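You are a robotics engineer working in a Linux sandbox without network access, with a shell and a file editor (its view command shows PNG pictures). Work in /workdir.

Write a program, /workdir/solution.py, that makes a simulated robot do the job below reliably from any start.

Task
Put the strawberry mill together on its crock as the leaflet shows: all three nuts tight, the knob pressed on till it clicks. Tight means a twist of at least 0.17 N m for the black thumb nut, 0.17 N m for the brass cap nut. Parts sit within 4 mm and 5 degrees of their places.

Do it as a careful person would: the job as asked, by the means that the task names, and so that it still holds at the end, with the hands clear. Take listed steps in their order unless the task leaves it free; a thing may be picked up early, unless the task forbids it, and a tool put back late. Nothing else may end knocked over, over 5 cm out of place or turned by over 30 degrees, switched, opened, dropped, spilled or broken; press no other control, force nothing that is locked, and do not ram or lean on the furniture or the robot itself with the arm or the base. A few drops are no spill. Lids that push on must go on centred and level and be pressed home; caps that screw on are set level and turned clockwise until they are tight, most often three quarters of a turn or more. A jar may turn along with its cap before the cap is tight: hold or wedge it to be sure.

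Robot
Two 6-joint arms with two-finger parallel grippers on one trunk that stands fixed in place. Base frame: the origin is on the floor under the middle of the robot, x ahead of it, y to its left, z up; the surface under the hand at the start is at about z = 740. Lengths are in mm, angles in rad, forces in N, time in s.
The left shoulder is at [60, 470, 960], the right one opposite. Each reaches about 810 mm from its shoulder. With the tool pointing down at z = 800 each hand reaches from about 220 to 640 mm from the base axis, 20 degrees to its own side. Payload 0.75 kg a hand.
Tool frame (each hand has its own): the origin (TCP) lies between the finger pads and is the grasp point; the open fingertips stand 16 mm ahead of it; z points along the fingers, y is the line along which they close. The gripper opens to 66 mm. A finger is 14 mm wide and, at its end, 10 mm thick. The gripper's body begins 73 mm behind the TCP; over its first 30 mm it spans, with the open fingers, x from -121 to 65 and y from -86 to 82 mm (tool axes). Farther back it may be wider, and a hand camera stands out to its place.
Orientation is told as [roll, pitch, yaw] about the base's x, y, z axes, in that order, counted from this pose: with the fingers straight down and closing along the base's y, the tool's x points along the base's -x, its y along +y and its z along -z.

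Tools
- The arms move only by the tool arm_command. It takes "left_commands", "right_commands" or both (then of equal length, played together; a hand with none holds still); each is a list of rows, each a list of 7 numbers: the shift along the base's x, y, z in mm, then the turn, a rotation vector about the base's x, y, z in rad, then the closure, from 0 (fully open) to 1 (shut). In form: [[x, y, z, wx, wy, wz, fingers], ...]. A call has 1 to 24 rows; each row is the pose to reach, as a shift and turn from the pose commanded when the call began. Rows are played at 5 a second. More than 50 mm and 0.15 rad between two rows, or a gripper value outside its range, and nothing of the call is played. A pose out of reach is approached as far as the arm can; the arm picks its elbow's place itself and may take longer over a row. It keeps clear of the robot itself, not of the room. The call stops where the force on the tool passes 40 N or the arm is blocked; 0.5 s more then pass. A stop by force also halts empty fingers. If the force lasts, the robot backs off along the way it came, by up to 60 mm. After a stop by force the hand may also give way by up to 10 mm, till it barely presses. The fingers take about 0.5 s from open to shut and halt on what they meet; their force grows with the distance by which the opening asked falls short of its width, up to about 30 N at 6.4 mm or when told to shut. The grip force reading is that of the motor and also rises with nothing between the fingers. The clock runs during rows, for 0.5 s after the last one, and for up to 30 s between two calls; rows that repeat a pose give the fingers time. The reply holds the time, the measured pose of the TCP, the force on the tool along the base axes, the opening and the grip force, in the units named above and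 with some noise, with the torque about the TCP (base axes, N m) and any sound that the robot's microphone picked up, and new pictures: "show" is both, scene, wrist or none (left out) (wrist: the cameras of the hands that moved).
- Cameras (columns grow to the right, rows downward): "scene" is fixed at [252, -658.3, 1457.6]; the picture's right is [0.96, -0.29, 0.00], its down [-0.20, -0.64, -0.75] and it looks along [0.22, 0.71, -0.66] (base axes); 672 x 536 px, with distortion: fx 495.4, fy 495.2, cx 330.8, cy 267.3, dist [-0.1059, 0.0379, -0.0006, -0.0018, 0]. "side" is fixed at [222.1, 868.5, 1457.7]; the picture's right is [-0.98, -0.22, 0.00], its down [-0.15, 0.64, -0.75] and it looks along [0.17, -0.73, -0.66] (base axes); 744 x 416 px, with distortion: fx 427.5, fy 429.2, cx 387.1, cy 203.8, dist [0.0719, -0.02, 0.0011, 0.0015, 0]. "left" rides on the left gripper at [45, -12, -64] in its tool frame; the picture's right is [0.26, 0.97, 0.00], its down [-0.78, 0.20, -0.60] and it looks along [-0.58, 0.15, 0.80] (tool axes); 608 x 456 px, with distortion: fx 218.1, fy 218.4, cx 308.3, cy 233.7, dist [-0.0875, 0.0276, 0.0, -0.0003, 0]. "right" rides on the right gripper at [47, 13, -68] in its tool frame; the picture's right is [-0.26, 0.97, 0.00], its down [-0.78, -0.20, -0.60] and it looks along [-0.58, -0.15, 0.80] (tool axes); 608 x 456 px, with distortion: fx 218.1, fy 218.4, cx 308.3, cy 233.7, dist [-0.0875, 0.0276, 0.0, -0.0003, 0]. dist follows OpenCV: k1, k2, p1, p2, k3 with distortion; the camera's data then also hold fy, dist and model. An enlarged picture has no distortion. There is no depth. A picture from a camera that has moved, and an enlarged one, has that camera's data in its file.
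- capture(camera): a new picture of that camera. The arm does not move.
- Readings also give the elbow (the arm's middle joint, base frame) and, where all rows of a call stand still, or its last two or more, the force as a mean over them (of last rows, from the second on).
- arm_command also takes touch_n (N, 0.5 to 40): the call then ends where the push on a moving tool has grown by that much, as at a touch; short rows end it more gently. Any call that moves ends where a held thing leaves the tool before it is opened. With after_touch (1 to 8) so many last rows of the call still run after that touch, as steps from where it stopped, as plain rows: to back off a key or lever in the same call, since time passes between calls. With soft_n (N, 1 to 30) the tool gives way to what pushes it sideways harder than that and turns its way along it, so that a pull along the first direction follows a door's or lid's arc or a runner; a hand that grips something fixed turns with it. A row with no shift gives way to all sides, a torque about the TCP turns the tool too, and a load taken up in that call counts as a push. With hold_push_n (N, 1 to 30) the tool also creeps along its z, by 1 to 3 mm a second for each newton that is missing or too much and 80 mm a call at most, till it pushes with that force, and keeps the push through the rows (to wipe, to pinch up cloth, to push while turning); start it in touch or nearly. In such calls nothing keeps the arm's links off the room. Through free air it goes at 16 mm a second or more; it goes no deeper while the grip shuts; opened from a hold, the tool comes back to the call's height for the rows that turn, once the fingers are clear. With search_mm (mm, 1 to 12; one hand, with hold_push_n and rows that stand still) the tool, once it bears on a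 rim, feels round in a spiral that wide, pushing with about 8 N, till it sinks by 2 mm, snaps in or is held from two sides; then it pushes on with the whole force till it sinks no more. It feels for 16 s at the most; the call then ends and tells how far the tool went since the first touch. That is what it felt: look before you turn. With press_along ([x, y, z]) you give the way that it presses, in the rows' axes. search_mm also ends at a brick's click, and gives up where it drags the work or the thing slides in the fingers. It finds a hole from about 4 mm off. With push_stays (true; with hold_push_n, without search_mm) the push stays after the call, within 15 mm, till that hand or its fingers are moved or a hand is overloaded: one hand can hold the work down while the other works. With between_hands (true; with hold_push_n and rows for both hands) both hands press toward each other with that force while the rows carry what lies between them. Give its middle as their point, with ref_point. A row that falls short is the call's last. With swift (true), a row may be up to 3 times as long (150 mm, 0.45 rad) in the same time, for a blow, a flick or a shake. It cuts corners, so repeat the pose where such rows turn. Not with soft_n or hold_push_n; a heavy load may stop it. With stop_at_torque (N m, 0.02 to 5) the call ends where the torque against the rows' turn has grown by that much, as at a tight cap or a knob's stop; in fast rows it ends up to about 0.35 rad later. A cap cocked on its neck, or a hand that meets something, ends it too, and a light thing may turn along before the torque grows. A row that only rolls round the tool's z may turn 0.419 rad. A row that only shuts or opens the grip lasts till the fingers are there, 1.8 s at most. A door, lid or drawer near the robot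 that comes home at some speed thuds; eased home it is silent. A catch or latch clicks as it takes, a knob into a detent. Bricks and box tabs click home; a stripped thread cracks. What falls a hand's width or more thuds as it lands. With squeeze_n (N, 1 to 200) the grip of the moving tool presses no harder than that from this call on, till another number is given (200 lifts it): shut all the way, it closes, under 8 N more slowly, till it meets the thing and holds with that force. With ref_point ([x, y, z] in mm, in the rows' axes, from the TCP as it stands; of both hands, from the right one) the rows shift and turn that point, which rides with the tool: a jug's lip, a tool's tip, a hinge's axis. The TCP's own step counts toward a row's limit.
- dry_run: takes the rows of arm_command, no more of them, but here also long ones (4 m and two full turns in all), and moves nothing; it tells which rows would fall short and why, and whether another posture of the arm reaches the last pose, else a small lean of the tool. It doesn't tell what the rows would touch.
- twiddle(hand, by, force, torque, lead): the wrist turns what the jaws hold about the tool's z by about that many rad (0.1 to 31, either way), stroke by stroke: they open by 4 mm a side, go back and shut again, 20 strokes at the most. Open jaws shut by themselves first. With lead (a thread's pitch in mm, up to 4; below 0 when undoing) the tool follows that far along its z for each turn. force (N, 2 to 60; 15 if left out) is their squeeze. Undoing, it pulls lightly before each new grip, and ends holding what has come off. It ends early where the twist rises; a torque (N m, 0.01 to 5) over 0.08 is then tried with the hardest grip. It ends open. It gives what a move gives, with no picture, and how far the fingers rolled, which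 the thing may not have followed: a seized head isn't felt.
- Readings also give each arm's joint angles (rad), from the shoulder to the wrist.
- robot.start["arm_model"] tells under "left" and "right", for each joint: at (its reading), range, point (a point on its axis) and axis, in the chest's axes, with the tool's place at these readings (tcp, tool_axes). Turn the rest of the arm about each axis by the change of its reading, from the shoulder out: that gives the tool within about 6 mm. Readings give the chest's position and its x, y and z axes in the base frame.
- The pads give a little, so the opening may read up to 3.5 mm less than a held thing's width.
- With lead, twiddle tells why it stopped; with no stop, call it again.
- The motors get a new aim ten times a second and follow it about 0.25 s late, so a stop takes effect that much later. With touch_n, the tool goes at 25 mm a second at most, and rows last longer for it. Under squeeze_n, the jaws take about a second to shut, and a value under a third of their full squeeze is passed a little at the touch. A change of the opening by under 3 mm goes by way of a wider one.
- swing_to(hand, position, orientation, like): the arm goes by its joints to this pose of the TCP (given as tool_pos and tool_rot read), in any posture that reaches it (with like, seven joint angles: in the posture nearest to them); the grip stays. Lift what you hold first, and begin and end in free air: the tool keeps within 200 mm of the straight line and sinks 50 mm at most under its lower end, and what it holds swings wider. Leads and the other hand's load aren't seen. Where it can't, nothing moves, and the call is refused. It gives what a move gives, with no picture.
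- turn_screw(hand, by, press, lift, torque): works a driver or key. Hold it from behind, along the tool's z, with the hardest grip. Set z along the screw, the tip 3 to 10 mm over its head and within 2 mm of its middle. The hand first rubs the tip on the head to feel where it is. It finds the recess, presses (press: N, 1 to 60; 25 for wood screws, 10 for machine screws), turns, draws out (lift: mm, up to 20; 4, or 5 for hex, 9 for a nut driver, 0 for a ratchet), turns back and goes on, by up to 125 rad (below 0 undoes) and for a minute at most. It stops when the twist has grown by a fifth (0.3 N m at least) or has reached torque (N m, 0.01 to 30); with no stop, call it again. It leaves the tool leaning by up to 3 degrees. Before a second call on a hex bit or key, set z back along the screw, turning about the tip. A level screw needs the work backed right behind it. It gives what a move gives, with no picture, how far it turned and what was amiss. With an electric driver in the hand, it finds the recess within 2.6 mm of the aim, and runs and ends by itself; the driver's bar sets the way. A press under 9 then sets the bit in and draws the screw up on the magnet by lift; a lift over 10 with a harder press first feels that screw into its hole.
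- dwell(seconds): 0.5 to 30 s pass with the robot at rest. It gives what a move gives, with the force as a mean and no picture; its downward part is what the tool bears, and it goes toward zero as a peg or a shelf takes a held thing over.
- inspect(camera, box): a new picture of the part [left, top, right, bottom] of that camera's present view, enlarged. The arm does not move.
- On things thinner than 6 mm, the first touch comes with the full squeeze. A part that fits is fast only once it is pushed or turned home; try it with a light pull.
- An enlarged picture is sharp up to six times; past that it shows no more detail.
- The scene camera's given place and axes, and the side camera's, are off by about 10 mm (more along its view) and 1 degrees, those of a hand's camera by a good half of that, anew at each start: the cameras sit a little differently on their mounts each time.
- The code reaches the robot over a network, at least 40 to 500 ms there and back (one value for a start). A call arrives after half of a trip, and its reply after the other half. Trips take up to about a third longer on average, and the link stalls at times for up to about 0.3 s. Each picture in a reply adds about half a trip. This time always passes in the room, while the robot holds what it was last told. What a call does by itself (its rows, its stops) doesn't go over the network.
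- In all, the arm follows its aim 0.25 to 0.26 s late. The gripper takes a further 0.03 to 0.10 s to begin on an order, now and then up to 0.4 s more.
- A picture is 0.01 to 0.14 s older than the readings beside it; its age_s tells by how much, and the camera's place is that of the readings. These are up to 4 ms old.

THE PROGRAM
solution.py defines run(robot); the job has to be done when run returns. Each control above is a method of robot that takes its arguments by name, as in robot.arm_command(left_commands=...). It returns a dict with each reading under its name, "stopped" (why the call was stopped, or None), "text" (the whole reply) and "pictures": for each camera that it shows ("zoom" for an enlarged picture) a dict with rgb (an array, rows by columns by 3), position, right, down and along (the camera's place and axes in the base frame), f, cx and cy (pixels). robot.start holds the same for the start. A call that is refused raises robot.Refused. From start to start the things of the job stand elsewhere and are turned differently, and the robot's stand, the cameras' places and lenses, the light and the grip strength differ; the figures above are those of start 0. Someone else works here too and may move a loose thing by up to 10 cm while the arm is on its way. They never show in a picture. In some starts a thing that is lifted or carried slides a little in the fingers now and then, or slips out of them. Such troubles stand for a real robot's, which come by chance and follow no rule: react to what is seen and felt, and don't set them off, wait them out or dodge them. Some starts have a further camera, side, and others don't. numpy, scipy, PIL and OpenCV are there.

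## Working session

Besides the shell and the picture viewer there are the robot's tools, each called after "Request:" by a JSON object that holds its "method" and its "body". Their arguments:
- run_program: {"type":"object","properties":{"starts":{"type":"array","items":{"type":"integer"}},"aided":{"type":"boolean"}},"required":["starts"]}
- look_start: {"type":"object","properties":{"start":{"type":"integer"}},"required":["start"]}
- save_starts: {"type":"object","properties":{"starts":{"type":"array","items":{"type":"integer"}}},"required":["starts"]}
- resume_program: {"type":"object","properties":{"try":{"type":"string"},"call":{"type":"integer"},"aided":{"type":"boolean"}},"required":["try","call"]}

Start 0 reads:
time: 0.0
left_tool_pos: [406.0, 216.3, 991.0]
left_tool_rot: [0.012, 0.015, -0.002]
left_contact_force: [-1.0, 0.2, 0.1]
left_ft_torque: [-0.02, -0.02, 0.0]
left_finger_gap: 65.7
left_finger_force: 0.1
left_joint angles: [0.634, 0.267, 0.0, 1.449, 0.0, 1.449, 0.63]
left_elbow: [170.7, 389.6, 1234.9]
right_tool_pos: [266.1, -112.0, 1074.1]
right_tool_rot: [-0.017, 0.012, 0.004]
right_contact_force: [-0.1, 0.3, 0.0]
right_ft_torque: [-0.02, -0.01, 0.0]
right_finger_gap: 66.4
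right_finger_force: 0.0
right_joint angles: [1.047, 0.206, 0.0, 1.257, 0.003, 1.702, 1.042]
right_elbow: [122.8, -367.3, 1242.2]
chest position: [-0.1, -0.1, 960.0]
chest axes: [[1.0, 0.0, 0.0], [0.0, 1.0, 0.0], [0.0, 0.0, 1.0]]
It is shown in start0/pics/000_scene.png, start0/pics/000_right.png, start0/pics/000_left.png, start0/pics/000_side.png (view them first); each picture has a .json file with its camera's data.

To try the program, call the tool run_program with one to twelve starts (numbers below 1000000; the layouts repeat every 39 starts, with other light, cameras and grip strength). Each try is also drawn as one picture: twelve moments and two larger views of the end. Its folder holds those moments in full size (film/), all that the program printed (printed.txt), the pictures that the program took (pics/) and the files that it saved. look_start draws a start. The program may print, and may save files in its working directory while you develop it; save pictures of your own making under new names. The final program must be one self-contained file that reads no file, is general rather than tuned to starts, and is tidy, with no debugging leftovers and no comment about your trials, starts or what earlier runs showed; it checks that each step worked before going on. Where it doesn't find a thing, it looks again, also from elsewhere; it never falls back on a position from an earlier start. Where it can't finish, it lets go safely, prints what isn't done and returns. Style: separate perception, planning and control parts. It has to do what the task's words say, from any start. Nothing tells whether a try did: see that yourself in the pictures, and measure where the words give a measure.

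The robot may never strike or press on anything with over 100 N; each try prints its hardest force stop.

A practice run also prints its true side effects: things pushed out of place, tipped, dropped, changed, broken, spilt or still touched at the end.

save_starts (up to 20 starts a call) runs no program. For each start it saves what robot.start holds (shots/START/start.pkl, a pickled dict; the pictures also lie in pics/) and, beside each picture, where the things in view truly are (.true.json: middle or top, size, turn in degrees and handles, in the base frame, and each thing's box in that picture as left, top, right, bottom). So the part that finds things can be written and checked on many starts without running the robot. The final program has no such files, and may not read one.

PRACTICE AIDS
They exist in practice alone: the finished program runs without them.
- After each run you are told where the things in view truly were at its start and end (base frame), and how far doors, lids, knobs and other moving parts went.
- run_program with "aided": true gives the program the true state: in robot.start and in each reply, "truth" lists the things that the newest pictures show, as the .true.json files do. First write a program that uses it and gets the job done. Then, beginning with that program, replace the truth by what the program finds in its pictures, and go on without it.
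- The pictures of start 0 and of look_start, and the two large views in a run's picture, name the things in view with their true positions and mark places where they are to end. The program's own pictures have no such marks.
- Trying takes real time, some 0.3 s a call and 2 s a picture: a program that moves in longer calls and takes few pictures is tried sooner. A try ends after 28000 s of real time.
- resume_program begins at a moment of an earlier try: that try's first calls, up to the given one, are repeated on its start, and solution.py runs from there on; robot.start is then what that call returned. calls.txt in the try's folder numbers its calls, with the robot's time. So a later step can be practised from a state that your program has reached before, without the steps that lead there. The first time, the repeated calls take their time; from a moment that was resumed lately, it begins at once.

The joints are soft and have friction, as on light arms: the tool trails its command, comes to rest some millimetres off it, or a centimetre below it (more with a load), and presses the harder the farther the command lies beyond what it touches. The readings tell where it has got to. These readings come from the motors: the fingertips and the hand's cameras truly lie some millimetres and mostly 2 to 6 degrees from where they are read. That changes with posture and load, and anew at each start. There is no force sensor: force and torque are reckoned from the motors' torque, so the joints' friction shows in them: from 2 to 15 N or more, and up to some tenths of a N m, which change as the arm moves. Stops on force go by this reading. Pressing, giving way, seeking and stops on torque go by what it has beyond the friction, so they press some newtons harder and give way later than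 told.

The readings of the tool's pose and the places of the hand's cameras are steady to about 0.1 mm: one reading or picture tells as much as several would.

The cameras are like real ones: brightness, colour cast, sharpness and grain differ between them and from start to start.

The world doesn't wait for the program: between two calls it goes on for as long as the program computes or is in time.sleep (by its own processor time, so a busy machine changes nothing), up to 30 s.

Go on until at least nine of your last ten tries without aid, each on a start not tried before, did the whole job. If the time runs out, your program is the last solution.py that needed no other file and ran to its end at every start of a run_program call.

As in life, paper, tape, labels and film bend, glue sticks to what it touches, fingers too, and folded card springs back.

```bash
cd /workdir; ls -laR . | head -50; cat start0/pics/*.json; nproc; free -g; python3 -c "import cv2, scipy, numpy; print(cv2.__version__, scipy.__version__, numpy.__version__)"; python3 --version
```

```text
.:
total 16
drwxr-xr-x  4 agent agent 4096 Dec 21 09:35 .
drwxr-xr-x 22 root  root  4096 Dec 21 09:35 ..
drwxr-xr-x  2 agent agent 4096 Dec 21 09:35 pics
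drwxr-xr-x  3 agent agent 4096 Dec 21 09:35 start0

./pics:
total 8
drwxr-xr-x 2 agent agent 4096 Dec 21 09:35 .
drwxr-xr-x 4 agent agent 4096 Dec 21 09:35 ..

./start0:
total 12
drwxr-xr-x 3 agent agent 4096 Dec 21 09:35 .
drwxr-xr-x 4 agent agent 4096 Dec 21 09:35 ..
drwxr-xr-x 2 agent agent 4096 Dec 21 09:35 pics

./start0/pics:
total 1548
drwxr-xr-x 2 agent agent   4096 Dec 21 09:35 .
drwxr-xr-x 3 agent agent   4096 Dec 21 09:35 ..
-rw-r--r-- 1 agent agent    272 Jan  1  1970 000_left.json
-rw-r--r-- 1 agent agent 345074 Jan  1  1970 000_left.png
-rw-r--r-- 1 agent agent    273 Jan  1  1970 000_right.json
-rw-r--r-- 1 agent agent 338008 Jan  1  1970 000_right.png
-rw-r--r-- 1 agent agent    276 Jan  1  1970 000_scene.json
-rw-r--r-- 1 agent agent 475252 Jan  1  1970 000_scene.png
-rw-r--r-- 1 agent agent    273 Jan  1  1970 000_side.json
-rw-r--r-- 1 agent agent 392975 Jan  1  1970 000_side.png
{"position": [362.0, 204.2, 1055.5], "right": [-0.2528, 0.9673, 0.0175], "down": [0.7871, 0.1951, 0.5852], "along": [0.5627, 0.1618, -0.8106], "f": 218.1, "cx": 308.3, "cy": 233.7, "fy": 218.4, "dist": [-0.0875, 0.0276, 0.0, -0.0003, 0], "model": "radial", "age_s": 0.044}{"position": [220.4, -98.5, 1143.1], "right": [0.2523, 0.9675, -0.0209], "down": [0.7852, -0.192, 0.5887], "along": [0.5656, -0.1649, -0.8081], "f": 218.1, "cx": 308.3, "cy": 233.7, "fy": 218.4, "dist": [-0.0875, 0.0276, 0.0, -0.0003, 0], "model": "radial", "age_s": 0.045}{"position": [252.0, -658.3, 1457.6], "right": [0.9556, -0.2946, 0.0], "down": [-0.1957, -0.635, -0.7473], "along": [0.2201, 0.7142, -0.6645], "f": 495.4, "cx": 330.8, "cy": 267.3, "fy": 495.2, "dist": [-0.1059, 0.0379, -0.0006, -0.0018, 0], "model": "radial", "age_s": 0.117}{"position": [222.1, 868.5, 1457.7], "right": [-0.9753, -0.2207, 0.0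], "down": [-0.1452, 0.6416, -0.7531], "along": [0.1662, -0.7346, -0.6579], "f": 427.5, "cx": 387.1, "cy": 203.8, "fy": 429.2, "dist": [0.0719, -0.02, 0.0011, 0.0015, 0], "model": "radial", "age_s": 0.071}2
               total        used        free      shared  buff/cache   available
Mem:               3           0           3           0           0           3
Swap:              0           0           0
4.12.0 1.16.1 2.3.5
Python 3.13.15
```

View /workdir/start0/pics/000_scene.png

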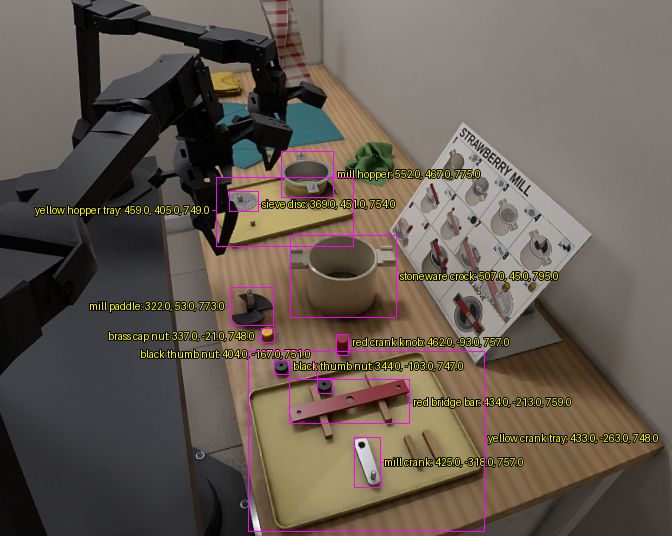

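View /workdir/start0/pics/000_right.png

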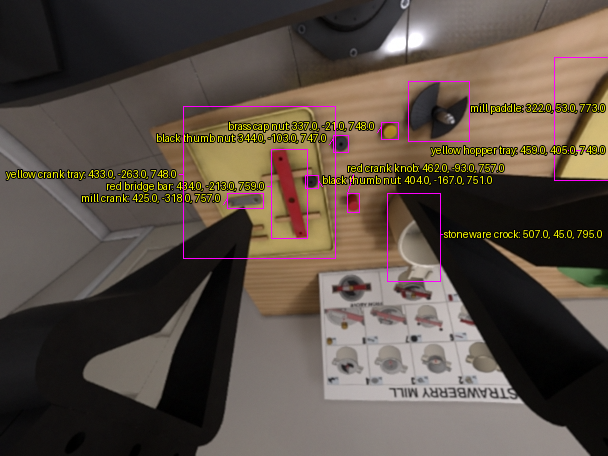

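View /workdir/start0/pics/000_left.png

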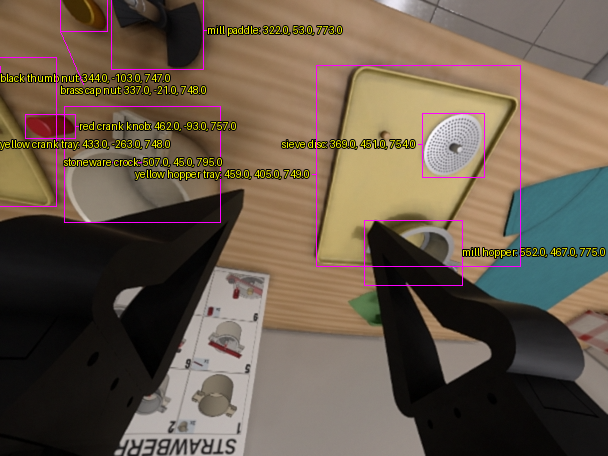

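View /workdir/start0/pics/000_side.png

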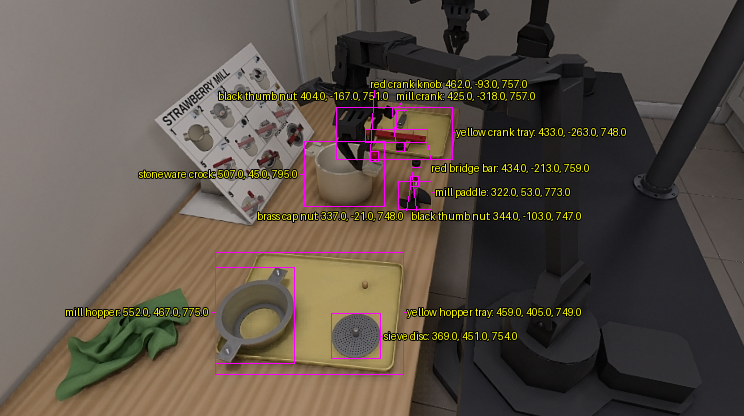

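Request:
{"method": "save_starts", "body": {"starts": [0,1,2,3,4,5,6,7,8,9,10,11,12,13,14,15,16,17,18,19]}}

```text
shots/0: start.pkl, pics/000_scene.true.json, pics/000_right.true.json, pics/000_left.true.json, pics/000_side.true.json
shots/1: start.pkl, pics/000_scene.true.json, pics/000_right.true.json, pics/000_left.true.json, pics/000_side.true.json
shots/2: start.pkl, pics/000_scene.true.json, pics/000_right.true.json, pics/000_left.true.json, pics/000_side.true.json
shots/3: start.pkl, pics/000_scene.true.json, pics/000_right.true.json, pics/000_left.true.json, pics/000_side.true.json
shots/4: start.pkl, pics/000_scene.true.json, pics/000_right.true.json, pics/000_left.true.json, pics/000_side.true.json
shots/5: start.pkl, pics/000_scene.true.json, pics/000_right.true.json, pics/000_left.true.json, pics/000_side.true.json
shots/6: start.pkl, pics/000_scene.true.json, pics/000_right.true.json, pics/000_left.true.json, pics/000_side.true.json
shots/7: start.pkl, pics/000_scene.true.json, pics/000_right.true.json, pics/000_left.true.json, pics/000_side.true.json
shots/8: start.pkl, pics/000_scene.true.json, pics/000_right.true.json, pics/000_left.true.json, pics/000_side.true.json
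shots/9: start.pkl, pics/000_scene.true.json, pics/000_right.true.json, pics/000_left.true.json, pics/000_side.true.json
shots/10: start.pkl, pics/000_scene.true.json, pics/000_right.true.json, pics/000_left.true.json, pics/000_side.true.json
shots/11: start.pkl, pics/000_scene.true.json, pics/000_right.true.json, pics/000_left.true.json, pics/000_side.true.json
shots/12: start.pkl, pics/000_scene.true.json, pics/000_right.true.json, pics/000_left.true.json, pics/000_side.true.json
shots/13: start.pkl, pics/000_scene.true.json, pics/000_right.true.json, pics/000_left.true.json, pics/000_side.true.json
shots/14: start.pkl, pics/000_scene.true.json, pics/000_right.true.json, pics/000_left.true.json, pics/000_side.true.json
shots/15: start.pkl, pics/000_scene.true.json, pics/000_right.true.json, pics/000_left.true.json, pics/000_side.true.json
shots/16: start.pkl, pics/000_scene.true.json, pics/000_right.true.json, pics/000_left.true.json, pics/000_side.true.json
shots/17: start.pkl, pics/000_scene.true.json, pics/000_right.true.json, pics/000_left.true.json, pics/000_side.true.json
shots/18: start.pkl, pics/000_scene.true.json, pics/000_right.true.json, pics/000_left.true.json, pics/000_side.true.json
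shots/19: start.pkl, pics/000_scene.true.json, pics/000_right.true.json, pics/000_left.true.json, pics/000_side.true.json
```

```bash
cd /workdir; ls shots/0 shots/0/pics; cat shots/0/pics/000_scene.true.json; python3 -c "
import pickle,pprint
d=pickle.load(open('shots/0/start.pkl','rb'))
for k,v in d.items():
    if k=='pictures':
        for c,p in v.items(): print(c,{a:(b.shape if a=='rgb' else b) for a,b in p.items()})
    else: print(k); pprint.pprint(v,width=200)
"
```

```text
shots/0:
pics
start.pkl

shots/0/pics:
000_left.json
000_left.png
000_left.true.json
000_right.json
000_right.png
000_right.true.json
000_scene.json
000_scene.png
000_scene.true.json
000_side.json
000_side.png
000_side.true.json
{"time_s": 0.0, "things": [{"name": "stoneware crock", "centre": [507.0, 45.0, 795.0], "size": [204.0, 138.0, 111.0], "yaw": 165.0, "tilt": 0, "foot_top_z": [740.0, 851.0], "box": [290, 235, 396, 317]}, {"name": "mill hopper", "centre": [552.0, 467.0, 775.0], "size": [200.0, 136.0, 63.0], "yaw": -95.0, "tilt": 0, "foot_top_z": [744.0, 807.0], "box": [281, 151, 333, 197]}, {"name": "sieve disc", "centre": [369.0, 451.0, 754.0], "size": [88.0, 88.0, 21.0], "yaw": 96.0, "tilt": 0, "foot_top_z": [744.0, 765.0], "box": [229, 191, 258, 211]}, {"name": "mill paddle", "centre": [322.0, 53.0, 773.0], "size": [84.0, 84.0, 67.0], "yaw": -3.0, "tilt": 0, "foot_top_z": [740.0, 807.0], "box": [231, 287, 273, 325]}, {"name": "red bridge bar", "centre": [434.0, -213.0, 759.0], "size": [200.0, 26.0, 6.0], "yaw": -1.0, "tilt": 0, "foot_top_z": [756.0, 762.0], "box": [289, 379, 409, 423]}, {"name": "mill crank", "centre": [425.0, -318.0, 757.0], "size": [75.0, 24.0, 26.0], "yaw": -93.0, "tilt": 0, "foot_top_z": [744.0, 770.0], "box": [354, 437, 380, 487]}, {"name": "black thumb nut",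 "centre": [344.0, -103.0, 747.0], "size": [25.0, 25.0, 14.0], "yaw": -62.0, "tilt": 0, "foot_top_z": [740.0, 754.0], "box": [274, 360, 289, 374]}, {"name": "black thumb nut", "centre": [404.0, -167.0, 751.0], "size": [25.0, 25.0, 14.0], "yaw": 153.0, "tilt": 0, "foot_top_z": [744.0, 758.0], "box": [317, 378, 332, 393]}, {"name": "brass cap nut", "centre": [337.0, -21.0, 748.0], "size": [23.0, 23.0, 17.0], "yaw": 6.0, "tilt": 0, "foot_top_z": [740.0, 757.0], "box": [261, 328, 274, 342]}, {"name": "red crank knob", "centre": [462.0, -93.0, 757.0], "size": [22.0, 22.0, 34.0], "yaw": -96.0, "tilt": 0, "foot_top_z": [740.0, 774.0], "box": [336, 334, 348, 355]}, {"name": "yellow hopper tray", "centre": [459.0, 405.0, 749.0], "size": [240.0, 320.0, 18.0], "yaw": -84.0, "tilt": 0, "foot_top_z": [740.0, 758.0], "box": [216, 177, 353, 246]}, {"name": "yellow crank tray", "centre": [433.0, -263.0, 748.0], "size": [240.0, 320.0, 16.0], "yaw": -91.0, "tilt": 0, "foot_top_z": [740.0, 756.0], "box": [248, 351, 484, 531]}]}stopped
None
text
('time: 0.0\n'
 'left_tool_pos: [406.0, 216.3, 991.0]\n'
 'left_tool_rot: [0.012, 0.015, -0.002]\n'
 'left_contact_force: [-1.0, 0.2, 0.1]\n'
 'left_ft_torque: [-0.02, -0.02, 0.0]\n'
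 'left_finger_gap: 65.7\n'
 'left_finger_force: 0.1\n'
 'left_joint angles: [0.634, 0.267, 0.0, 1.449, 0.0, 1.449, 0.63]\n'
 'left_elbow: [170.7, 389.6, 1234.9]\n'
 'right_tool_pos: [266.1, -112.0, 1074.1]\n'
 'right_tool_rot: [-0.017, 0.012, 0.004]\n'
 'right_contact_force: [-0.1, 0.3, 0.0]\n'
 'right_ft_torque: [-0.02, -0.01, 0.0]\n'
 'right_finger_gap: 66.4\n'
 'right_finger_force: 0.0\n'
 'right_joint angles: [1.047, 0.206, 0.0, 1.257, 0.003, 1.702, 1.042]\n'
 'right_elbow: [122.8, -367.3, 1242.2]\n'
 'chest position: [-0.1, -0.1, 960.0]\n'
 'chest axes: [[1.0, 0.0, 0.0], [0.0, 1.0, 0.0], [0.0, 0.0, 1.0]]')
time
0.0
left_tool_pos
[406.0, 216.3, 991.0]
left_tool_rot
[0.012, 0.015, -0.002]
left_contact_force
[-1.0, 0.2, 0.1]
left_ft_torque
[-0.02, -0.02, 0.0]
left_finger_gap
65.7
left_finger_force
0.1
left_joint angles
[0.634, 0.267, 0.0, 1.449, 0.0, 1.449, 0.63]
left_elbow
[170.7, 389.6, 1234.9]
right_tool_pos
[266.1, -112.0, 1074.1]
right_tool_rot
[-0.017, 0.012, 0.004]
right_contact_force
[-0.1, 0.3, 0.0]
right_ft_torque
[-0.02, -0.01, 0.0]
right_finger_gap
66.4
right_finger_force
0.0
right_joint angles
[1.047, 0.206, 0.0, 1.257, 0.003, 1.702, 1.042]
right_elbow
[122.8, -367.3, 1242.2]
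chest position
[-0.1, -0.1, 960.0]
chest axes
[[1.0, 0.0, 0.0], [0.0, 1.0, 0.0], [0.0, 0.0, 1.0]]
scene {'position': array([ 252. , -658.3, 1457.6]), 'right': array([ 0.9556, -0.2946,  0.    ]), 'down': array([-0.1957, -0.635 , -0.7473]), 'along': array([ 0.2201,  0.7142, -0.6645]), 'f': 495.4, 'cx': 330.8, 'cy': 267.3, 'fy': 495.2, 'dist': array([-0.1059,  0.0379, -0.0006, -0.0018,  0.    ]), 'model': 'radial', 'age_s': 0.117, 'rgb': (536, 672, 3)}
right {'position': array([ 220.4,  -98.5, 1143.1]), 'right': array([ 0.2523,  0.9675, -0.0209]), 'down': array([ 0.7852, -0.192 ,  0.5887]), 'along': array([ 0.5656, -0.1649, -0.8081]), 'f': 218.1, 'cx': 308.3, 'cy': 233.7, 'fy': 218.4, 'dist': array([-0.0875,  0.0276,  0.    , -0.0003,  0.    ]), 'model': 'radial', 'age_s': 0.045, 'rgb': (456, 608, 3)}
left {'position': array([ 362. ,  204.2, 1055.5]), 'right': array([-0.2528,  0.9673,  0.0175]), 'down': array([0.7871, 0.1951, 0.5852]), 'along': array([ 0.5627,  0.1618, -0.8106]), 'f': 218.1, 'cx': 308.3, 'cy': 233.7, 'fy': 218.4, 'dist': array([-0.0875,  0.0276,  0.    , -0.0003,  0.    ]), 'model': 'radial', 'age_s': 0.044, 'rgb': (456, 608, 3)}
side {'position': array([ 222.1,  868.5, 1457.7]), 'right': array([-0.9753, -0.2207,  0.    ]), 'down': array([-0.1452,  0.6416, -0.7531]), 'along': array([ 0.1662, -0.7346, -0.6579]), 'f': 427.5, 'cx': 387.1, 'cy': 203.8, 'fy': 429.2, 'dist': array([ 0.0719, -0.02  ,  0.0011,  0.0015,  0.    ]), 'model': 'radial', 'age_s': 0.071, 'rgb': (416, 744, 3)}
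arm_model
{'left': {'at': [0.63303, 0.26634, 0.0, 1.4481, -0.00017, 1.4488, 0.62971],
          'axis': [[0.0, 0.0, -1.0], [0.5916, 0.8063, 0.0], [0.0, 0.0, 0.0], [0.5916, 0.8063, 0.0], [-0.798, 0.5855, 0.1431], [0.5916, 0.8062, 0.0002], [0.0172, -0.013, 0.9998]],
          'point': [[60.0, 470.0, -48.1], [60.0, 470.0, 0.0], [60.0, 470.0, 0.0], [170.0, 389.3, 273.7], [329.6, 272.2, 245.1], [409.4, 213.7, 230.8], [407.6, 215.0, 126.1]],
          'range': [[-3.05433, 3.05433], [-1.81514, 1.22173], [0.0, 0.0], [0.03491, 3.10669], [-3.05433, 3.05433], [-1.8326, 2.19911], [-3.05433, 3.05433]],
          'slides': [False, False, False, False, False, False, False],
          'tcp': [406.0, 216.3, 31.1],
          'tool_axes': [[-0.9999, 0.0024, 0.0165], [0.0026, 0.9999, 0.0129], [-0.0165, 0.013, -0.9998]]},
 'right': {'at': [1.04702, 0.20543, 0.0, 1.25751, 0.00279, 1.70117, 1.04231],
           'axis': [[0.0, 0.0, 1.0], [-0.8659, 0.5002, 0.0], [0.0, 0.0, 0.0], [-0.8659, 0.5002, 0.0], [0.4973, 0.8609, 0.1076], [-0.8661, 0.4999, 0.0028], [-0.0137, -0.0181, -0.9997]],
           'point': [[60.0, -470.0, -48.0], [60.0, -470.0, 0.0], [60.0, -470.0, 0.0], [119.8, -366.5, 281.5], [219.2, -194.3, 303.1], [269.0, -108.3, 313.8], [267.5, -110.1, 209.1]],
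           'range': [[-3.05433, 3.05433], [-1.81514, 1.22173], [0.0, 0.0], [0.03491, 3.10669], [-3.05433, 3.05433], [-1.8326, 2.19911], [-3.05433, 3.05433]],
           'slides': [False, False, False, False, False, False, False],
           'tcp': [266.3, -111.9, 114.1],
           'tool_axes': [[-0.9999, -0.0041, 0.013], [-0.0044, 0.9998, -0.0181], [-0.0129, -0.0181, -0.9998]]}}
```

Request:
{"method": "save_starts", "body": {"starts": [20,21,22,23,24,25,26,27]}}

```text
shots/20: start.pkl, pics/000_scene.true.json, pics/000_right.true.json, pics/000_left.true.json, pics/000_side.true.json
shots/21: start.pkl, pics/000_scene.true.json, pics/000_right.true.json, pics/000_left.true.json, pics/000_side.true.json
shots/22: start.pkl, pics/000_scene.true.json, pics/000_right.true.json, pics/000_left.true.json, pics/000_side.true.json
shots/23: start.pkl, pics/000_scene.true.json, pics/000_right.true.json, pics/000_left.true.json, pics/000_side.true.json
shots/24: start.pkl, pics/000_scene.true.json, pics/000_right.true.json, pics/000_left.true.json, pics/000_side.true.json
shots/25: start.pkl, pics/000_scene.true.json, pics/000_right.true.json, pics/000_left.true.json, pics/000_side.true.json
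shots/26: start.pkl, pics/000_scene.true.json, pics/000_right.true.json, pics/000_left.true.json, pics/000_side.true.json
shots/27: start.pkl, pics/000_scene.true.json, pics/000_right.true.json, pics/000_left.true.json, pics/000_side.true.json
```

```bash
cd /workdir; mkdir -p dev view; cat > dev/lay.py <<'E'
import json,glob,pickle,sys
for s in range(28):
    T={}
    for f in sorted(glob.glob(f'shots/{s}/pics/*.true.json')):
        for t in json.load(open(f))['things']:
            T[(t['name'],tuple(t['centre']))]=t
    d=pickle.load(open(f'shots/{s}/start.pkl','rb'))
    print('--',s,d['left_tool_pos'],d['right_tool_pos'],d['chest position'],d['chest axes'][0],d['pictures']['scene']['position'],d['pictures']['scene']['f'],d['pictures']['scene']['rgb'].shape,d['pictures']['left']['f'],d['pictures']['left']['rgb'].shape)
    if s<6:
      for k,t in T.items(): print('   ',t['name'],t['centre'],t['size'],t['yaw'],t['tilt'],t['foot_top_z'],{a:b for a,b in t.items() if a not in ('name','centre','size','yaw','tilt','foot_top_z','box')})
E
python3 dev/lay.py
python3 - <<'E'
from PIL import Image
for k in range(2):
    W=Image.new('RGB',(672*3,536*2))
    for i in range(6):
        im=Image.open(f'/workdir/shots/{k*6+i}/pics/000_scene.png'); W.paste(im,((i%3)*672,(i//3)*536))
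    W.save(f'/workdir/view/m{k}.png')
E
```

```text
-- 0 [406.0, 216.3, 991.0] [266.1, -112.0, 1074.1] [-0.1, -0.1, 960.0] [1.0, 0.0, 0.0] [ 252.  -658.3 1457.6] 495.4 (536, 672, 3) 218.1 (456, 608, 3)
    stoneware crock [507.0, 45.0, 795.0] [204.0, 138.0, 111.0] 165.0 0 [740.0, 851.0] {}
    mill hopper [552.0, 467.0, 775.0] [200.0, 136.0, 63.0] -95.0 0 [744.0, 807.0] {}
    sieve disc [369.0, 451.0, 754.0] [88.0, 88.0, 21.0] 96.0 0 [744.0, 765.0] {}
    mill paddle [322.0, 53.0, 773.0] [84.0, 84.0, 67.0] -3.0 0 [740.0, 807.0] {}
    red bridge bar [434.0, -213.0, 759.0] [200.0, 26.0, 6.0] -1.0 0 [756.0, 762.0] {}
    mill crank [425.0, -318.0, 757.0] [75.0, 24.0, 26.0] -93.0 0 [744.0, 770.0] {}
    black thumb nut [344.0, -103.0, 747.0] [25.0, 25.0, 14.0] -62.0 0 [740.0, 754.0] {}
    black thumb nut [404.0, -167.0, 751.0] [25.0, 25.0, 14.0] 153.0 0 [744.0, 758.0] {}
    brass cap nut [337.0, -21.0, 748.0] [23.0, 23.0, 17.0] 6.0 0 [740.0, 757.0] {}
    red crank knob [462.0, -93.0, 757.0] [22.0, 22.0, 34.0] -96.0 0 [740.0, 774.0] {}
    yellow hopper tray [459.0, 405.0, 749.0] [240.0, 320.0, 18.0] -84.0 0 [740.0, 758.0] {}
    yellow crank tray [433.0, -263.0, 748.0] [240.0, 320.0, 16.0] -91.0 0 [740.0, 756.0] {}
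-- 1 [328.1, 131.1, 990.9] [307.8, -173.3, 1064.4] [0.2, 0.1, 960.0] [1.0, 0.0, 0.0] [ 119.6 -735.4 1449.2] 478.6 (536, 672, 3) 218.1 (456, 608, 3)
    stoneware crock [573.0, 48.0, 795.0] [204.0, 138.0, 111.0] -13.0 0 [740.0, 851.0] {}
    mill hopper [579.0, 278.0, 775.0] [200.0, 136.0, 63.0] -178.0 0 [744.0, 807.0] {}
    sieve disc [407.0, 312.0, 754.0] [88.0, 88.0, 21.0] -94.0 0 [744.0, 765.0] {}
    mill paddle [375.0, -37.0, 773.0] [84.0, 84.0, 67.0] 12.0 0 [740.0, 807.0] {}
    red bridge bar [505.0, -255.0, 759.0] [200.0, 26.0, 6.0] 0.0 0 [756.0, 762.0] {}
    mill crank [545.0, -158.0, 761.0] [75.0, 24.0, 26.0] -117.0 13 [739.0, 782.0] {}
    black thumb nut [361.0, -203.0, 751.0] [25.0, 25.0, 14.0] 86.0 0 [744.0, 758.0] {}
    black thumb nut [357.0, -462.0, 747.0] [25.0, 25.0, 14.0] -163.0 0 [740.0, 754.0] {}
    brass cap nut [626.0, -144.0, 748.0] [23.0, 23.0, 17.0] 124.0 0 [740.0, 757.0] {}
    red crank knob [447.0, -463.0, 757.0] [22.0, 22.0, 34.0] -23.0 0 [740.0, 774.0] {}
    yellow hopper tray [498.0, 319.0, 749.0] [240.0, 320.0, 18.0] -84.0 0 [740.0, 758.0] {}
    yellow crank tray [505.0, -305.0, 748.0] [240.0, 320.0, 16.0] -90.0 0 [740.0, 756.0] {}
-- 2 [325.2, 264.3, 1107.5] [348.7, -45.8, 1026.4] [-0.1, 0.1, 959.9] [1.0, 0.0, 0.0] [  59.7  880.2 1414.4] 518.2 (536, 672, 3) 218.1 (456, 608, 3)
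    stoneware crock [545.0, 156.0, 795.0] [204.0, 138.0, 111.0] 105.0 0 [740.0, 851.0] {}
    mill hopper [533.0, 482.0, 775.0] [200.0, 136.0, 63.0] -107.0 0 [744.0, 807.0] {}
    sieve disc [363.0, 539.0, 754.0] [88.0, 88.0, 21.0] 88.0 0 [744.0, 765.0] {}
    mill paddle [309.0, 232.0, 773.0] [84.0, 84.0, 67.0] 137.0 0 [740.0, 807.0] {}
    red bridge bar [440.0, -85.0, 759.0] [200.0, 26.0, 6.0] 2.0 0 [756.0, 762.0] {}
    mill crank [294.0, -183.0, 765.0] [75.0, 24.0, 26.0] 62.0 19 [743.0, 787.0] {}
    black thumb nut [339.0, -225.0, 751.0] [25.0, 25.0, 14.0] 102.0 0 [744.0, 758.0] {}
    black thumb nut [419.0, -305.0, 747.0] [25.0, 25.0, 14.0] -33.0 0 [740.0, 754.0] {}
    brass cap nut [408.0, 62.0, 748.0] [23.0, 23.0, 17.0] -114.0 0 [740.0, 757.0] {}
    red crank knob [522.0, -36.0, 761.0] [22.0, 22.0, 34.0] 94.0 0 [744.0, 778.0] {}
    yellow crank tray [442.0, -135.0, 748.0] [240.0, 320.0, 16.0] -88.0 0 [740.0, 756.0] {}
    yellow hopper tray [446.0, 481.0, 749.0] [240.0, 320.0, 18.0] -92.0 0 [740.0, 758.0] {}
-- 3 [349.3, 51.4, 1010.3] [387.2, -347.2, 1111.1] [0.1, 0.1, 960.0] [1.0, 0.0, 0.0] [ 662.5  815.4 1960.8] 637.4 (536, 672, 3) 218.1 (456, 608, 3)
    stoneware crock [402.0, -48.0, 795.0] [204.0, 138.0, 111.0] 46.0 0 [740.0, 851.0] {}
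    mill hopper [502.0, 350.0, 775.0] [200.0, 136.0, 63.0] -91.0 0 [744.0, 807.0] {}
    sieve disc [348.0, 408.0, 754.0] [88.0, 88.0, 21.0] 89.0 0 [744.0, 765.0] {}
    mill paddle [444.0, 152.0, 773.0] [84.0, 84.0, 67.0] 88.0 0 [740.0, 807.0] {}
    red bridge bar [455.0, -255.0, 759.0] [200.0, 26.0, 6.0] 0.0 0 [756.0, 762.0] {}
    mill crank [473.0, -213.0, 764.0] [75.0, 24.0, 26.0] 1.0 11 [744.0, 784.0] {}
    black thumb nut [498.0, -462.0, 747.0] [25.0, 25.0, 14.0] 139.0 0 [740.0, 754.0] {}
    black thumb nut [324.0, -240.0, 751.0] [25.0, 25.0, 14.0] 155.0 0 [744.0, 758.0] {}
    brass cap nut [639.0, -236.0, 748.0] [23.0, 23.0, 17.0] 140.0 0 [740.0, 757.0] {}
    red crank knob [642.0, -453.0, 757.0] [22.0, 22.0, 34.0] -43.0 0 [740.0, 774.0] {}
    yellow crank tray [455.0, -305.0, 748.0] [240.0, 320.0, 16.0] -90.0 0 [740.0, 756.0] {}
    yellow hopper tray [432.0, 352.0, 749.0] [240.0, 320.0, 18.0] -91.0 0 [740.0, 758.0] {}
-- 4 [337.0, 105.3, 1026.8] [308.7, -172.5, 1068.7] [0.1, -0.3, 959.9] [1.0, 0.0004, 0.0] [ 690.8 -611.1 1963.6] 655.4 (536, 672, 3) 218.1 (456, 608, 3)
    stoneware crock [504.0, 98.0, 795.0] [204.0, 138.0, 111.0] 93.0 0 [740.0, 851.0] {}
    mill hopper [524.0, 448.0, 775.0] [200.0, 136.0, 63.0] -78.0 0 [744.0, 807.0] {}
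    sieve disc [361.0, 468.0, 754.0] [88.0, 88.0, 21.0] 102.0 0 [744.0, 765.0] {}
    mill paddle [368.0, 351.0, 777.0] [84.0, 84.0, 67.0] 44.0 0 [744.0, 811.0] {}
    red bridge bar [455.0, -205.0, 759.0] [200.0, 26.0, 6.0] 0.0 0 [756.0, 762.0] {}
    mill crank [352.0, -94.0, 753.0] [75.0, 24.0, 26.0] 174.0 0 [740.0, 766.0] {}
    black thumb nut [599.0, -195.0, 751.0] [25.0, 25.0, 14.0] -8.0 0 [744.0, 758.0] {}
    black thumb nut [362.0, -155.0, 751.0] [25.0, 25.0, 14.0] -115.0 0 [744.0, 758.0] {}
    brass cap nut [266.0, -325.0, 748.0] [23.0, 23.0, 17.0] -109.0 0 [740.0, 757.0] {}
    red crank knob [407.0, -42.0, 757.0] [22.0, 22.0, 34.0] -118.0 0 [740.0, 774.0] {}
    yellow crank tray [455.0, -255.0, 748.0] [240.0, 320.0, 16.0] -90.0 0 [740.0, 756.0] {}
    yellow hopper tray [456.0, 433.0, 749.0] [240.0, 320.0, 18.0] -78.0 0 [740.0, 758.0] {}
-- 5 [399.0, 274.0, 1011.8] [331.5, -118.6, 990.5] [-0.1, 0.1, 959.8] [1.0, 0.0, 0.0] [ 562.3 -659.1 1498.5] 478.6 (536, 672, 3) 218.1 (456, 608, 3)
    stoneware crock [421.0, 132.0, 795.0] [204.0, 138.0, 111.0] 130.0 0 [740.0, 851.0] {}
    mill hopper [523.0, 465.0, 775.0] [200.0, 136.0, 63.0] -101.0 0 [744.0, 807.0] {}
    sieve disc [381.0, 548.0, 754.0] [88.0, 88.0, 21.0] 79.0 0 [744.0, 765.0] {}
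    mill paddle [324.0, 443.0, 777.0] [84.0, 84.0, 67.0] -125.0 0 [744.0, 811.0] {}
    red bridge bar [458.0, -166.0, 759.0] [200.0, 26.0, 6.0] 1.0 0 [756.0, 762.0] {}
    mill crank [566.0, -295.0, 769.0] [75.0, 24.0, 26.0] 36.0 20 [744.0, 794.0] {}
    black thumb nut [426.0, -46.0, 747.0] [25.0, 25.0, 14.0] -4.0 0 [740.0, 754.0] {}
    black thumb nut [516.0, -318.0, 751.0] [25.0, 25.0, 14.0] 8.0 0 [744.0, 758.0] {}
    brass cap nut [314.0, -366.0, 748.0] [23.0, 23.0, 17.0] -17.0 0 [740.0, 757.0] {}
    red crank knob [319.0, -63.0, 757.0] [22.0, 22.0, 34.0] 91.0 0 [740.0, 774.0] {}
    yellow crank tray [459.0, -216.0, 748.0] [240.0, 320.0, 16.0] -90.0 0 [740.0, 756.0] {}
    yellow hopper tray [454.0, 478.0, 749.0] [240.0, 320.0, 18.0] -101.0 0 [740.0, 758.0] {}
    mill leaflet [749.0, 82.0, 873.0] [420.0, 193.0, 265.0] -88.0 0 [740.0, 1005.0] {}
-- 6 [284.8, 48.4, 1037.5] [305.6, -285.9, 1120.8] [0.0, -0.2, 959.9] [1.0, 0.0004, 0.0] [  84.3 -978.5 1682.5] 655.4 (536, 672, 3) 218.1 (456, 608, 3)
-- 7 [329.2, 128.4, 1026.7] [314.5, -161.1, 1089.5] [-0.1, -0.2, 960.1] [1.0, 0.0, 0.0] [ 769.2  586.8 1635.3] 505.2 (536, 672, 3) 218.1 (456, 608, 3)
-- 8 [344.7, 75.1, 989.8] [363.1, -279.4, 1026.4] [0.0, -0.1, 960.0] [1.0, 0.0, 0.0] [   9.8 -503.8 1638.9] 523.2 (536, 672, 3) 218.1 (456, 608, 3)
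-- 9 [331.8, 121.2, 990.2] [307.0, -176.3, 1114.5] [0.1, 0.2, 960.0] [1.0, 0.0, 0.0] [ 586.5 -776.9 1438.7] 469.1 (536, 672, 3) 218.1 (456, 608, 3)
-- 10 [335.2, 111.3, 990.7] [369.1, -194.2, 1011.6] [0.2, 0.1, 959.9] [1.0, 0.0, 0.0] [ 222.1 -623.8 1952. ] 649.1 (536, 672, 3) 218.1 (456, 608, 3)
-- 11 [277.0, 84.7, 1075.5] [358.1, -215.0, 1066.0] [-0.0, -0.1, 960.1] [1.0, 0.0004, 0.0] [ 178.4  751.  1534.4] 484.2 (536, 672, 3) 218.1 (456, 608, 3)
-- 12 [336.3, 107.2, 990.6] [352.9, -222.9, 1036.9] [-0.0, -0.2, 960.1] [1.0, 0.0, 0.0] [-201.5 -498.1 1461.6] 641.9 (536, 672, 3) 218.1 (456, 608, 3)
-- 13 [336.1, 107.7, 990.4] [377.9, -176.0, 991.3] [-0.1, -0.0, 960.0] [1.0, 0.0004, 0.0] [-126.1  701.9 1980.4] 655.4 (536, 672, 3) 218.1 (456, 608, 3)
-- 14 [391.6, 612.9, 973.7] [388.7, -393.5, 1075.9] [0.3, -0.1, 960.0] [1.0, 0.0, 0.0] [ -74.4  690.8 2036.4] 655.4 (536, 672, 3) 218.1 (456, 608, 3)
-- 15 [338.5, 98.6, 990.1] [303.0, -183.3, 1099.4] [0.1, -0.1, 960.0] [1.0, 0.0, 0.0] [ 739.2 -861.5 1834. ] 606.0 (536, 672, 3) 218.1 (456, 608, 3)
-- 16 [288.5, 24.0, 1042.7] [352.8, -321.3, 1077.6] [-0.2, 0.1, 960.0] [1.0, 0.0, 0.0] [ 378.2 -881.  1416.8] 475.8 (536, 672, 3) 218.1 (456, 608, 3)
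-- 17 [265.1, 117.2, 1081.2] [331.8, -119.9, 990.5] [0.1, -0.1, 959.9] [1.0, 0.0, 0.0] [ 152.6 -836.2 1896.1] 583.6 (536, 672, 3) 218.1 (456, 608, 3)
-- 18 [299.2, 190.3, 1116.8] [278.7, -73.8, 1054.8] [-0.1, -0.0, 959.8] [1.0, 0.0, 0.0] [ 514.5  729.7 1573.9] 535.2 (536, 672, 3) 218.1 (456, 608, 3)
-- 19 [279.0, 76.4, 1054.2] [369.7, -283.1, 1066.5] [-0.1, -0.0, 960.1] [1.0, 0.0, 0.0] [ -75.  -732.6 1832.8] 643.1 (536, 672, 3) 218.1 (456, 608, 3)
-- 20 [351.7, 15.2, 988.7] [340.3, -339.0, 1086.0] [-0.0, -0.1, 960.0] [1.0, 0.0, 0.0] [ 299.4 -915.7 1411.9] 508.3 (536, 672, 3) 218.1 (456, 608, 3)
-- 21 [282.3, 63.0, 1051.2] [431.4, -284.6, 1012.6] [0.0, 0.0, 960.1] [1.0, 0.0, 0.0] [ 245.9  721.2 1662.6] 491.3 (536, 672, 3) 218.1 (456, 608, 3)
-- 22 [332.9, 119.7, 1017.1] [337.5, -101.0, 1019.9] [-0.0, 0.1, 960.1] [1.0, 0.0004, 0.0] [ -377.9 -1194.4  1787.5] 655.4 (536, 672, 3) 218.1 (456, 608, 3)
-- 23 [266.7, 113.7, 1080.0] [324.0, -140.6, 1013.0] [-0.1, 0.0, 959.8] [1.0, 0.0, 0.0] [ 164.4 -420.4 1703. ] 451.0 (536, 672, 3) 218.1 (456, 608, 3)
-- 24 [341.3, 89.4, 989.8] [286.0, -208.6, 1113.3] [-0.1, 0.1, 960.1] [1.0, 0.0004, 0.0] [ 872.1  589.6 1599.4] 507.5 (536, 672, 3) 218.1 (456, 608, 3)
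-- 25 [332.5, 120.9, 1018.0] [306.1, -177.8, 1096.3] [0.1, -0.1, 960.0] [1.0, 0.0004, 0.0] [ 321.5 -813.3 1427.2] 512.5 (536, 672, 3) 218.1 (456, 608, 3)
-- 26 [265.9, 115.7, 1072.7] [325.3, -137.6, 1018.3] [0.1, 0.1, 960.1] [1.0, 0.0, 0.0] [ 728.4 -667.4 1542.5] 461.5 (536, 672, 3) 218.1 (456, 608, 3)
-- 27 [285.8, 45.2, 1053.7] [300.3, -186.7, 1107.0] [0.1, -0.2, 960.1] [1.0, 0.0, 0.0] [ 195.2  703.2 1516.1] 571.4 (536, 672, 3) 218.1 (456, 608, 3)
```

View /workdir/view/m0.png

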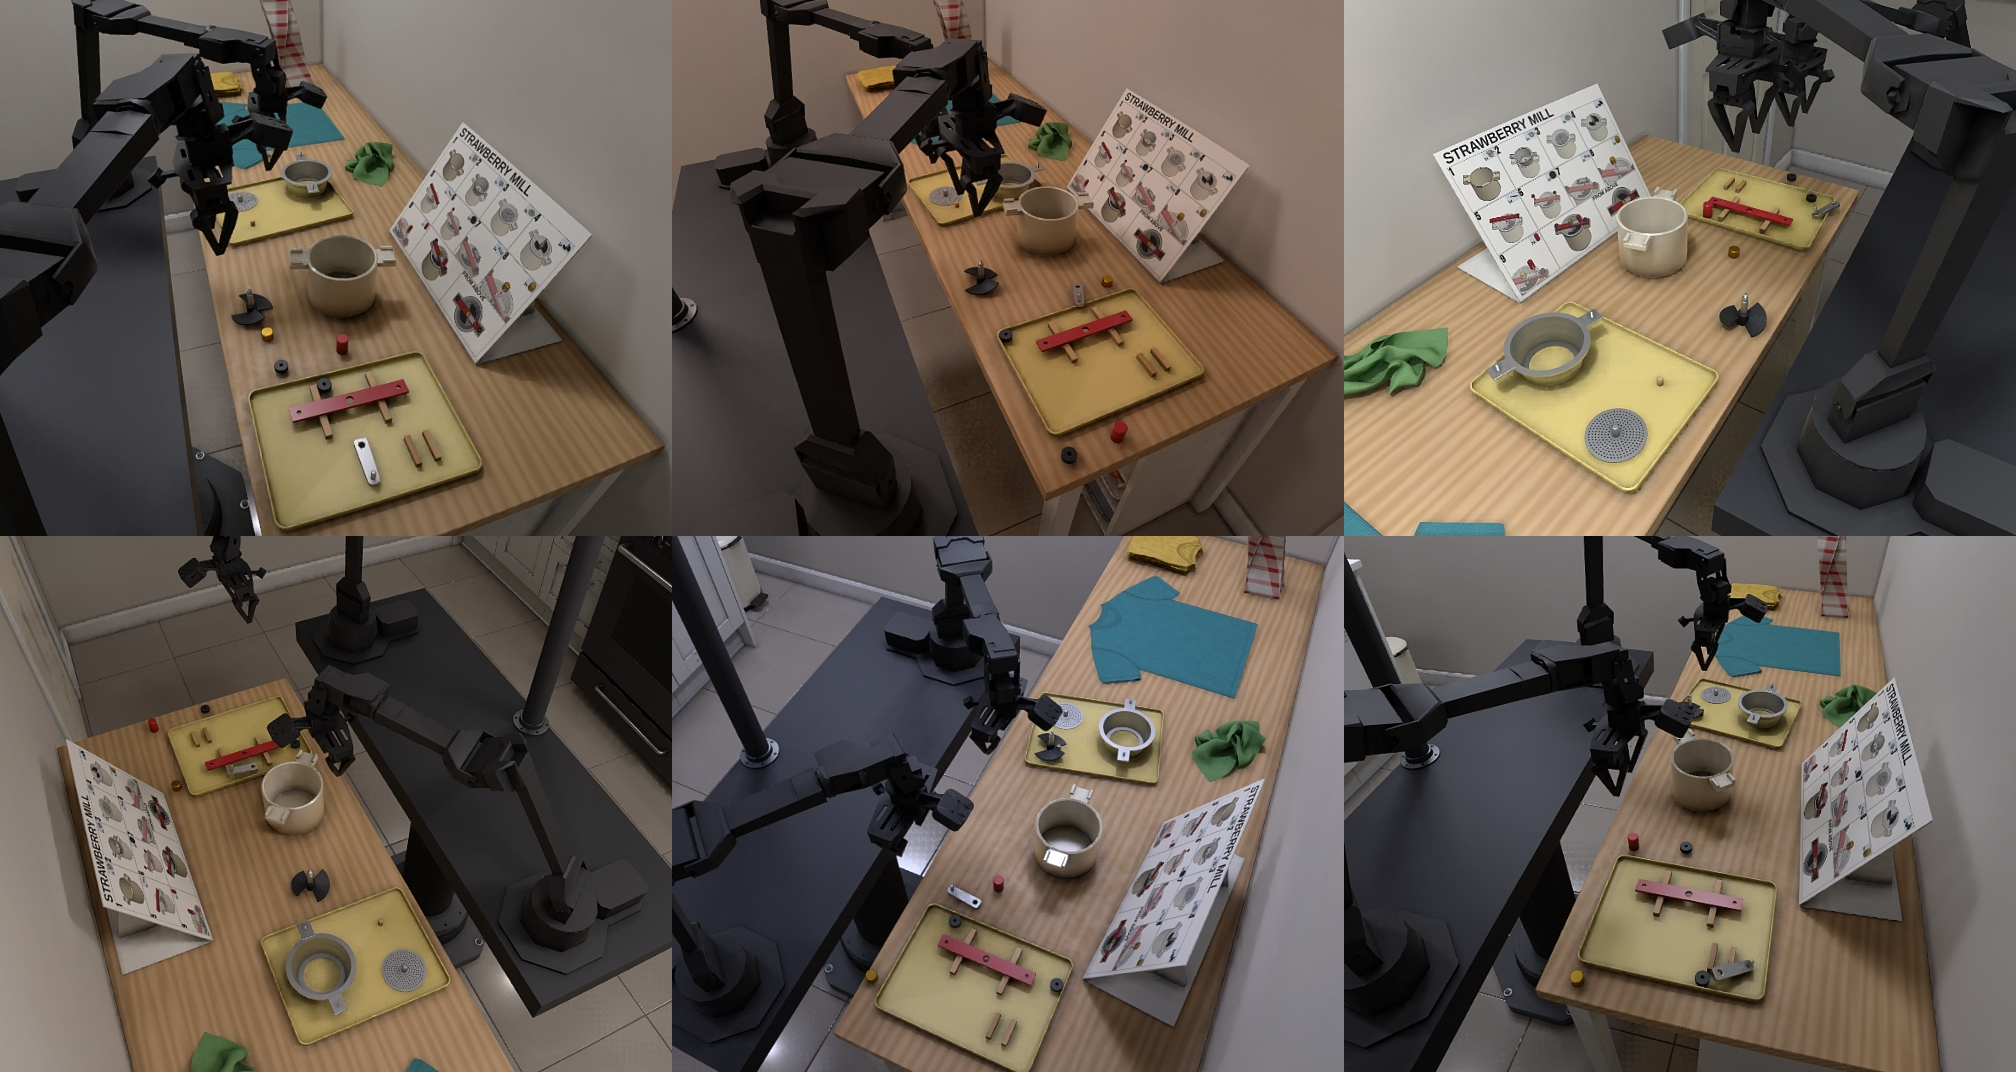

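```bash
cd /workdir; cat > solution.py <<'E'
import numpy as np
from PIL import Image
def run(robot):
    def z(cam, box, name):
        r = robot.inspect(camera=cam, box=box)
        p = r['pictures']['zoom']
        print(name, p['rgb'].shape, {k:v for k,v in p.items() if k!='rgb'}, r['time'])
        Image.fromarray(p['rgb']).save(name+'.png')
    print(robot.start.keys())
    print([m for m in dir(robot) if not m.startswith('_')])
    z('right',[315,262,530,410],'leaf')
    z('right',[318,335,420,408],'leaf_a')
    z('right',[400,335,502,408],'leaf_b')
    z('right',[318,268,420,341],'leaf_c')
    z('right',[400,268,502,341],'leaf_d')
    z('scene',[285,225,400,320],'crock')
    z('scene',[220,280,290,345],'paddle')
    z('scene',[330,420,450,500],'crank')
    z('side',[210,260,300,370],'hopper')
    z('side',[320,275,400,365],'sieve')
E
```

```text
(no output)
```

Request:
{"method": "run_program", "body": {"starts": [0], "aided": true}}

```text
start 0: the program crashed; ended at 1 s after 1 calls; force stops 0; side effects: none; picture: runs/003_start0/film.png
truly, at the start (base frame, mm): stoneware crock middle [507.0, 45.0, 795.0], turned 165.0 degrees; mill hopper middle [552.0, 467.0, 775.0], turned -95.0 degrees; sieve disc middle [369.0, 451.0, 754.0], turned 96.0 degrees; mill paddle middle [322.0, 53.0, 773.0], turned -3.0 degrees; red bridge bar middle [434.0, -213.0, 759.0], turned -1.0 degrees; mill crank middle [425.0, -318.0, 757.0], turned -93.0 degrees; black thumb nut middle [344.0, -103.0, 747.0], turned -62.0 degrees; black thumb nut middle [404.0, -167.0, 751.0], turned 153.0 degrees; brass cap nut middle [337.0, -21.0, 748.0], turned 6.0 degrees; red crank knob middle [462.0, -93.0, 757.0], turned -96.0 degrees; yellow hopper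 tray middle [459.0, 405.0, 749.0], turned -84.0 degrees; yellow crank tray middle [433.0, -263.0, 748.0], turned -91.0 degrees
truly, at the end (base frame, mm): stoneware crock middle [507.0, 45.0, 795.0], turned 165.0 degrees; mill hopper middle [552.0, 467.0, 775.0], turned -95.0 degrees; sieve disc middle [369.0, 451.0, 754.0], turned 96.0 degrees; mill paddle middle [322.0, 53.0, 773.0], turned -3.0 degrees; red bridge bar middle [434.0, -213.0, 759.0], turned -1.0 degrees; mill crank middle [425.0, -318.0, 757.0], turned -93.0 degrees; black thumb nut middle [344.0, -103.0, 747.0], turned -62.0 degrees; black thumb nut middle [404.0, -167.0, 751.0], turned 153.0 degrees; brass cap nut middle [337.0, -21.0, 748.0], turned 6.0 degrees; red crank knob middle [462.0, -93.0, 757.0], turned -96.0 degrees; yellow hopper tray middle [459.0, 405.0, 749.0], turned -84.0 degrees; yellow crank tray middle [433.0, -263.0, 748.0], turned -91.0 degrees
dict_keys(['stopped', 'text', 'time', 'left_tool_pos', 'left_tool_rot', 'left_contact_force', 'left_ft_torque', 'left_finger_gap', 'left_finger_force', 'left_joint angles', 'left_elbow', 'right_tool_pos', 'right_tool_rot', 'right_contact_force', 'right_ft_torque', 'right_finger_gap', 'right_finger_force', 'right_joint angles', 'right_elbow', 'chest position', 'chest axes', 'truth', 'pictures', 'arm_model'])
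['Refused', 'start']
Traceback (most recent call last):
  File "solution.py", line 11, in run
    z('right',[315,262,530,410],'leaf')
    ~^^^^^^^^^^^^^^^^^^^^^^^^^^^^^^^^^^
  File "solution.py", line 7, in z
    print(name, p['rgb'].shape, {k:v for k,v in p.items() if k!='rgb'}, r['time'])
                                                                        ~^^^^^^^^
KeyError: 'time'
```

```bash
cd /workdir; sed -i "s/, r\['time'\])/, r['text'])/" solution.py
```

```text
(no output)
```

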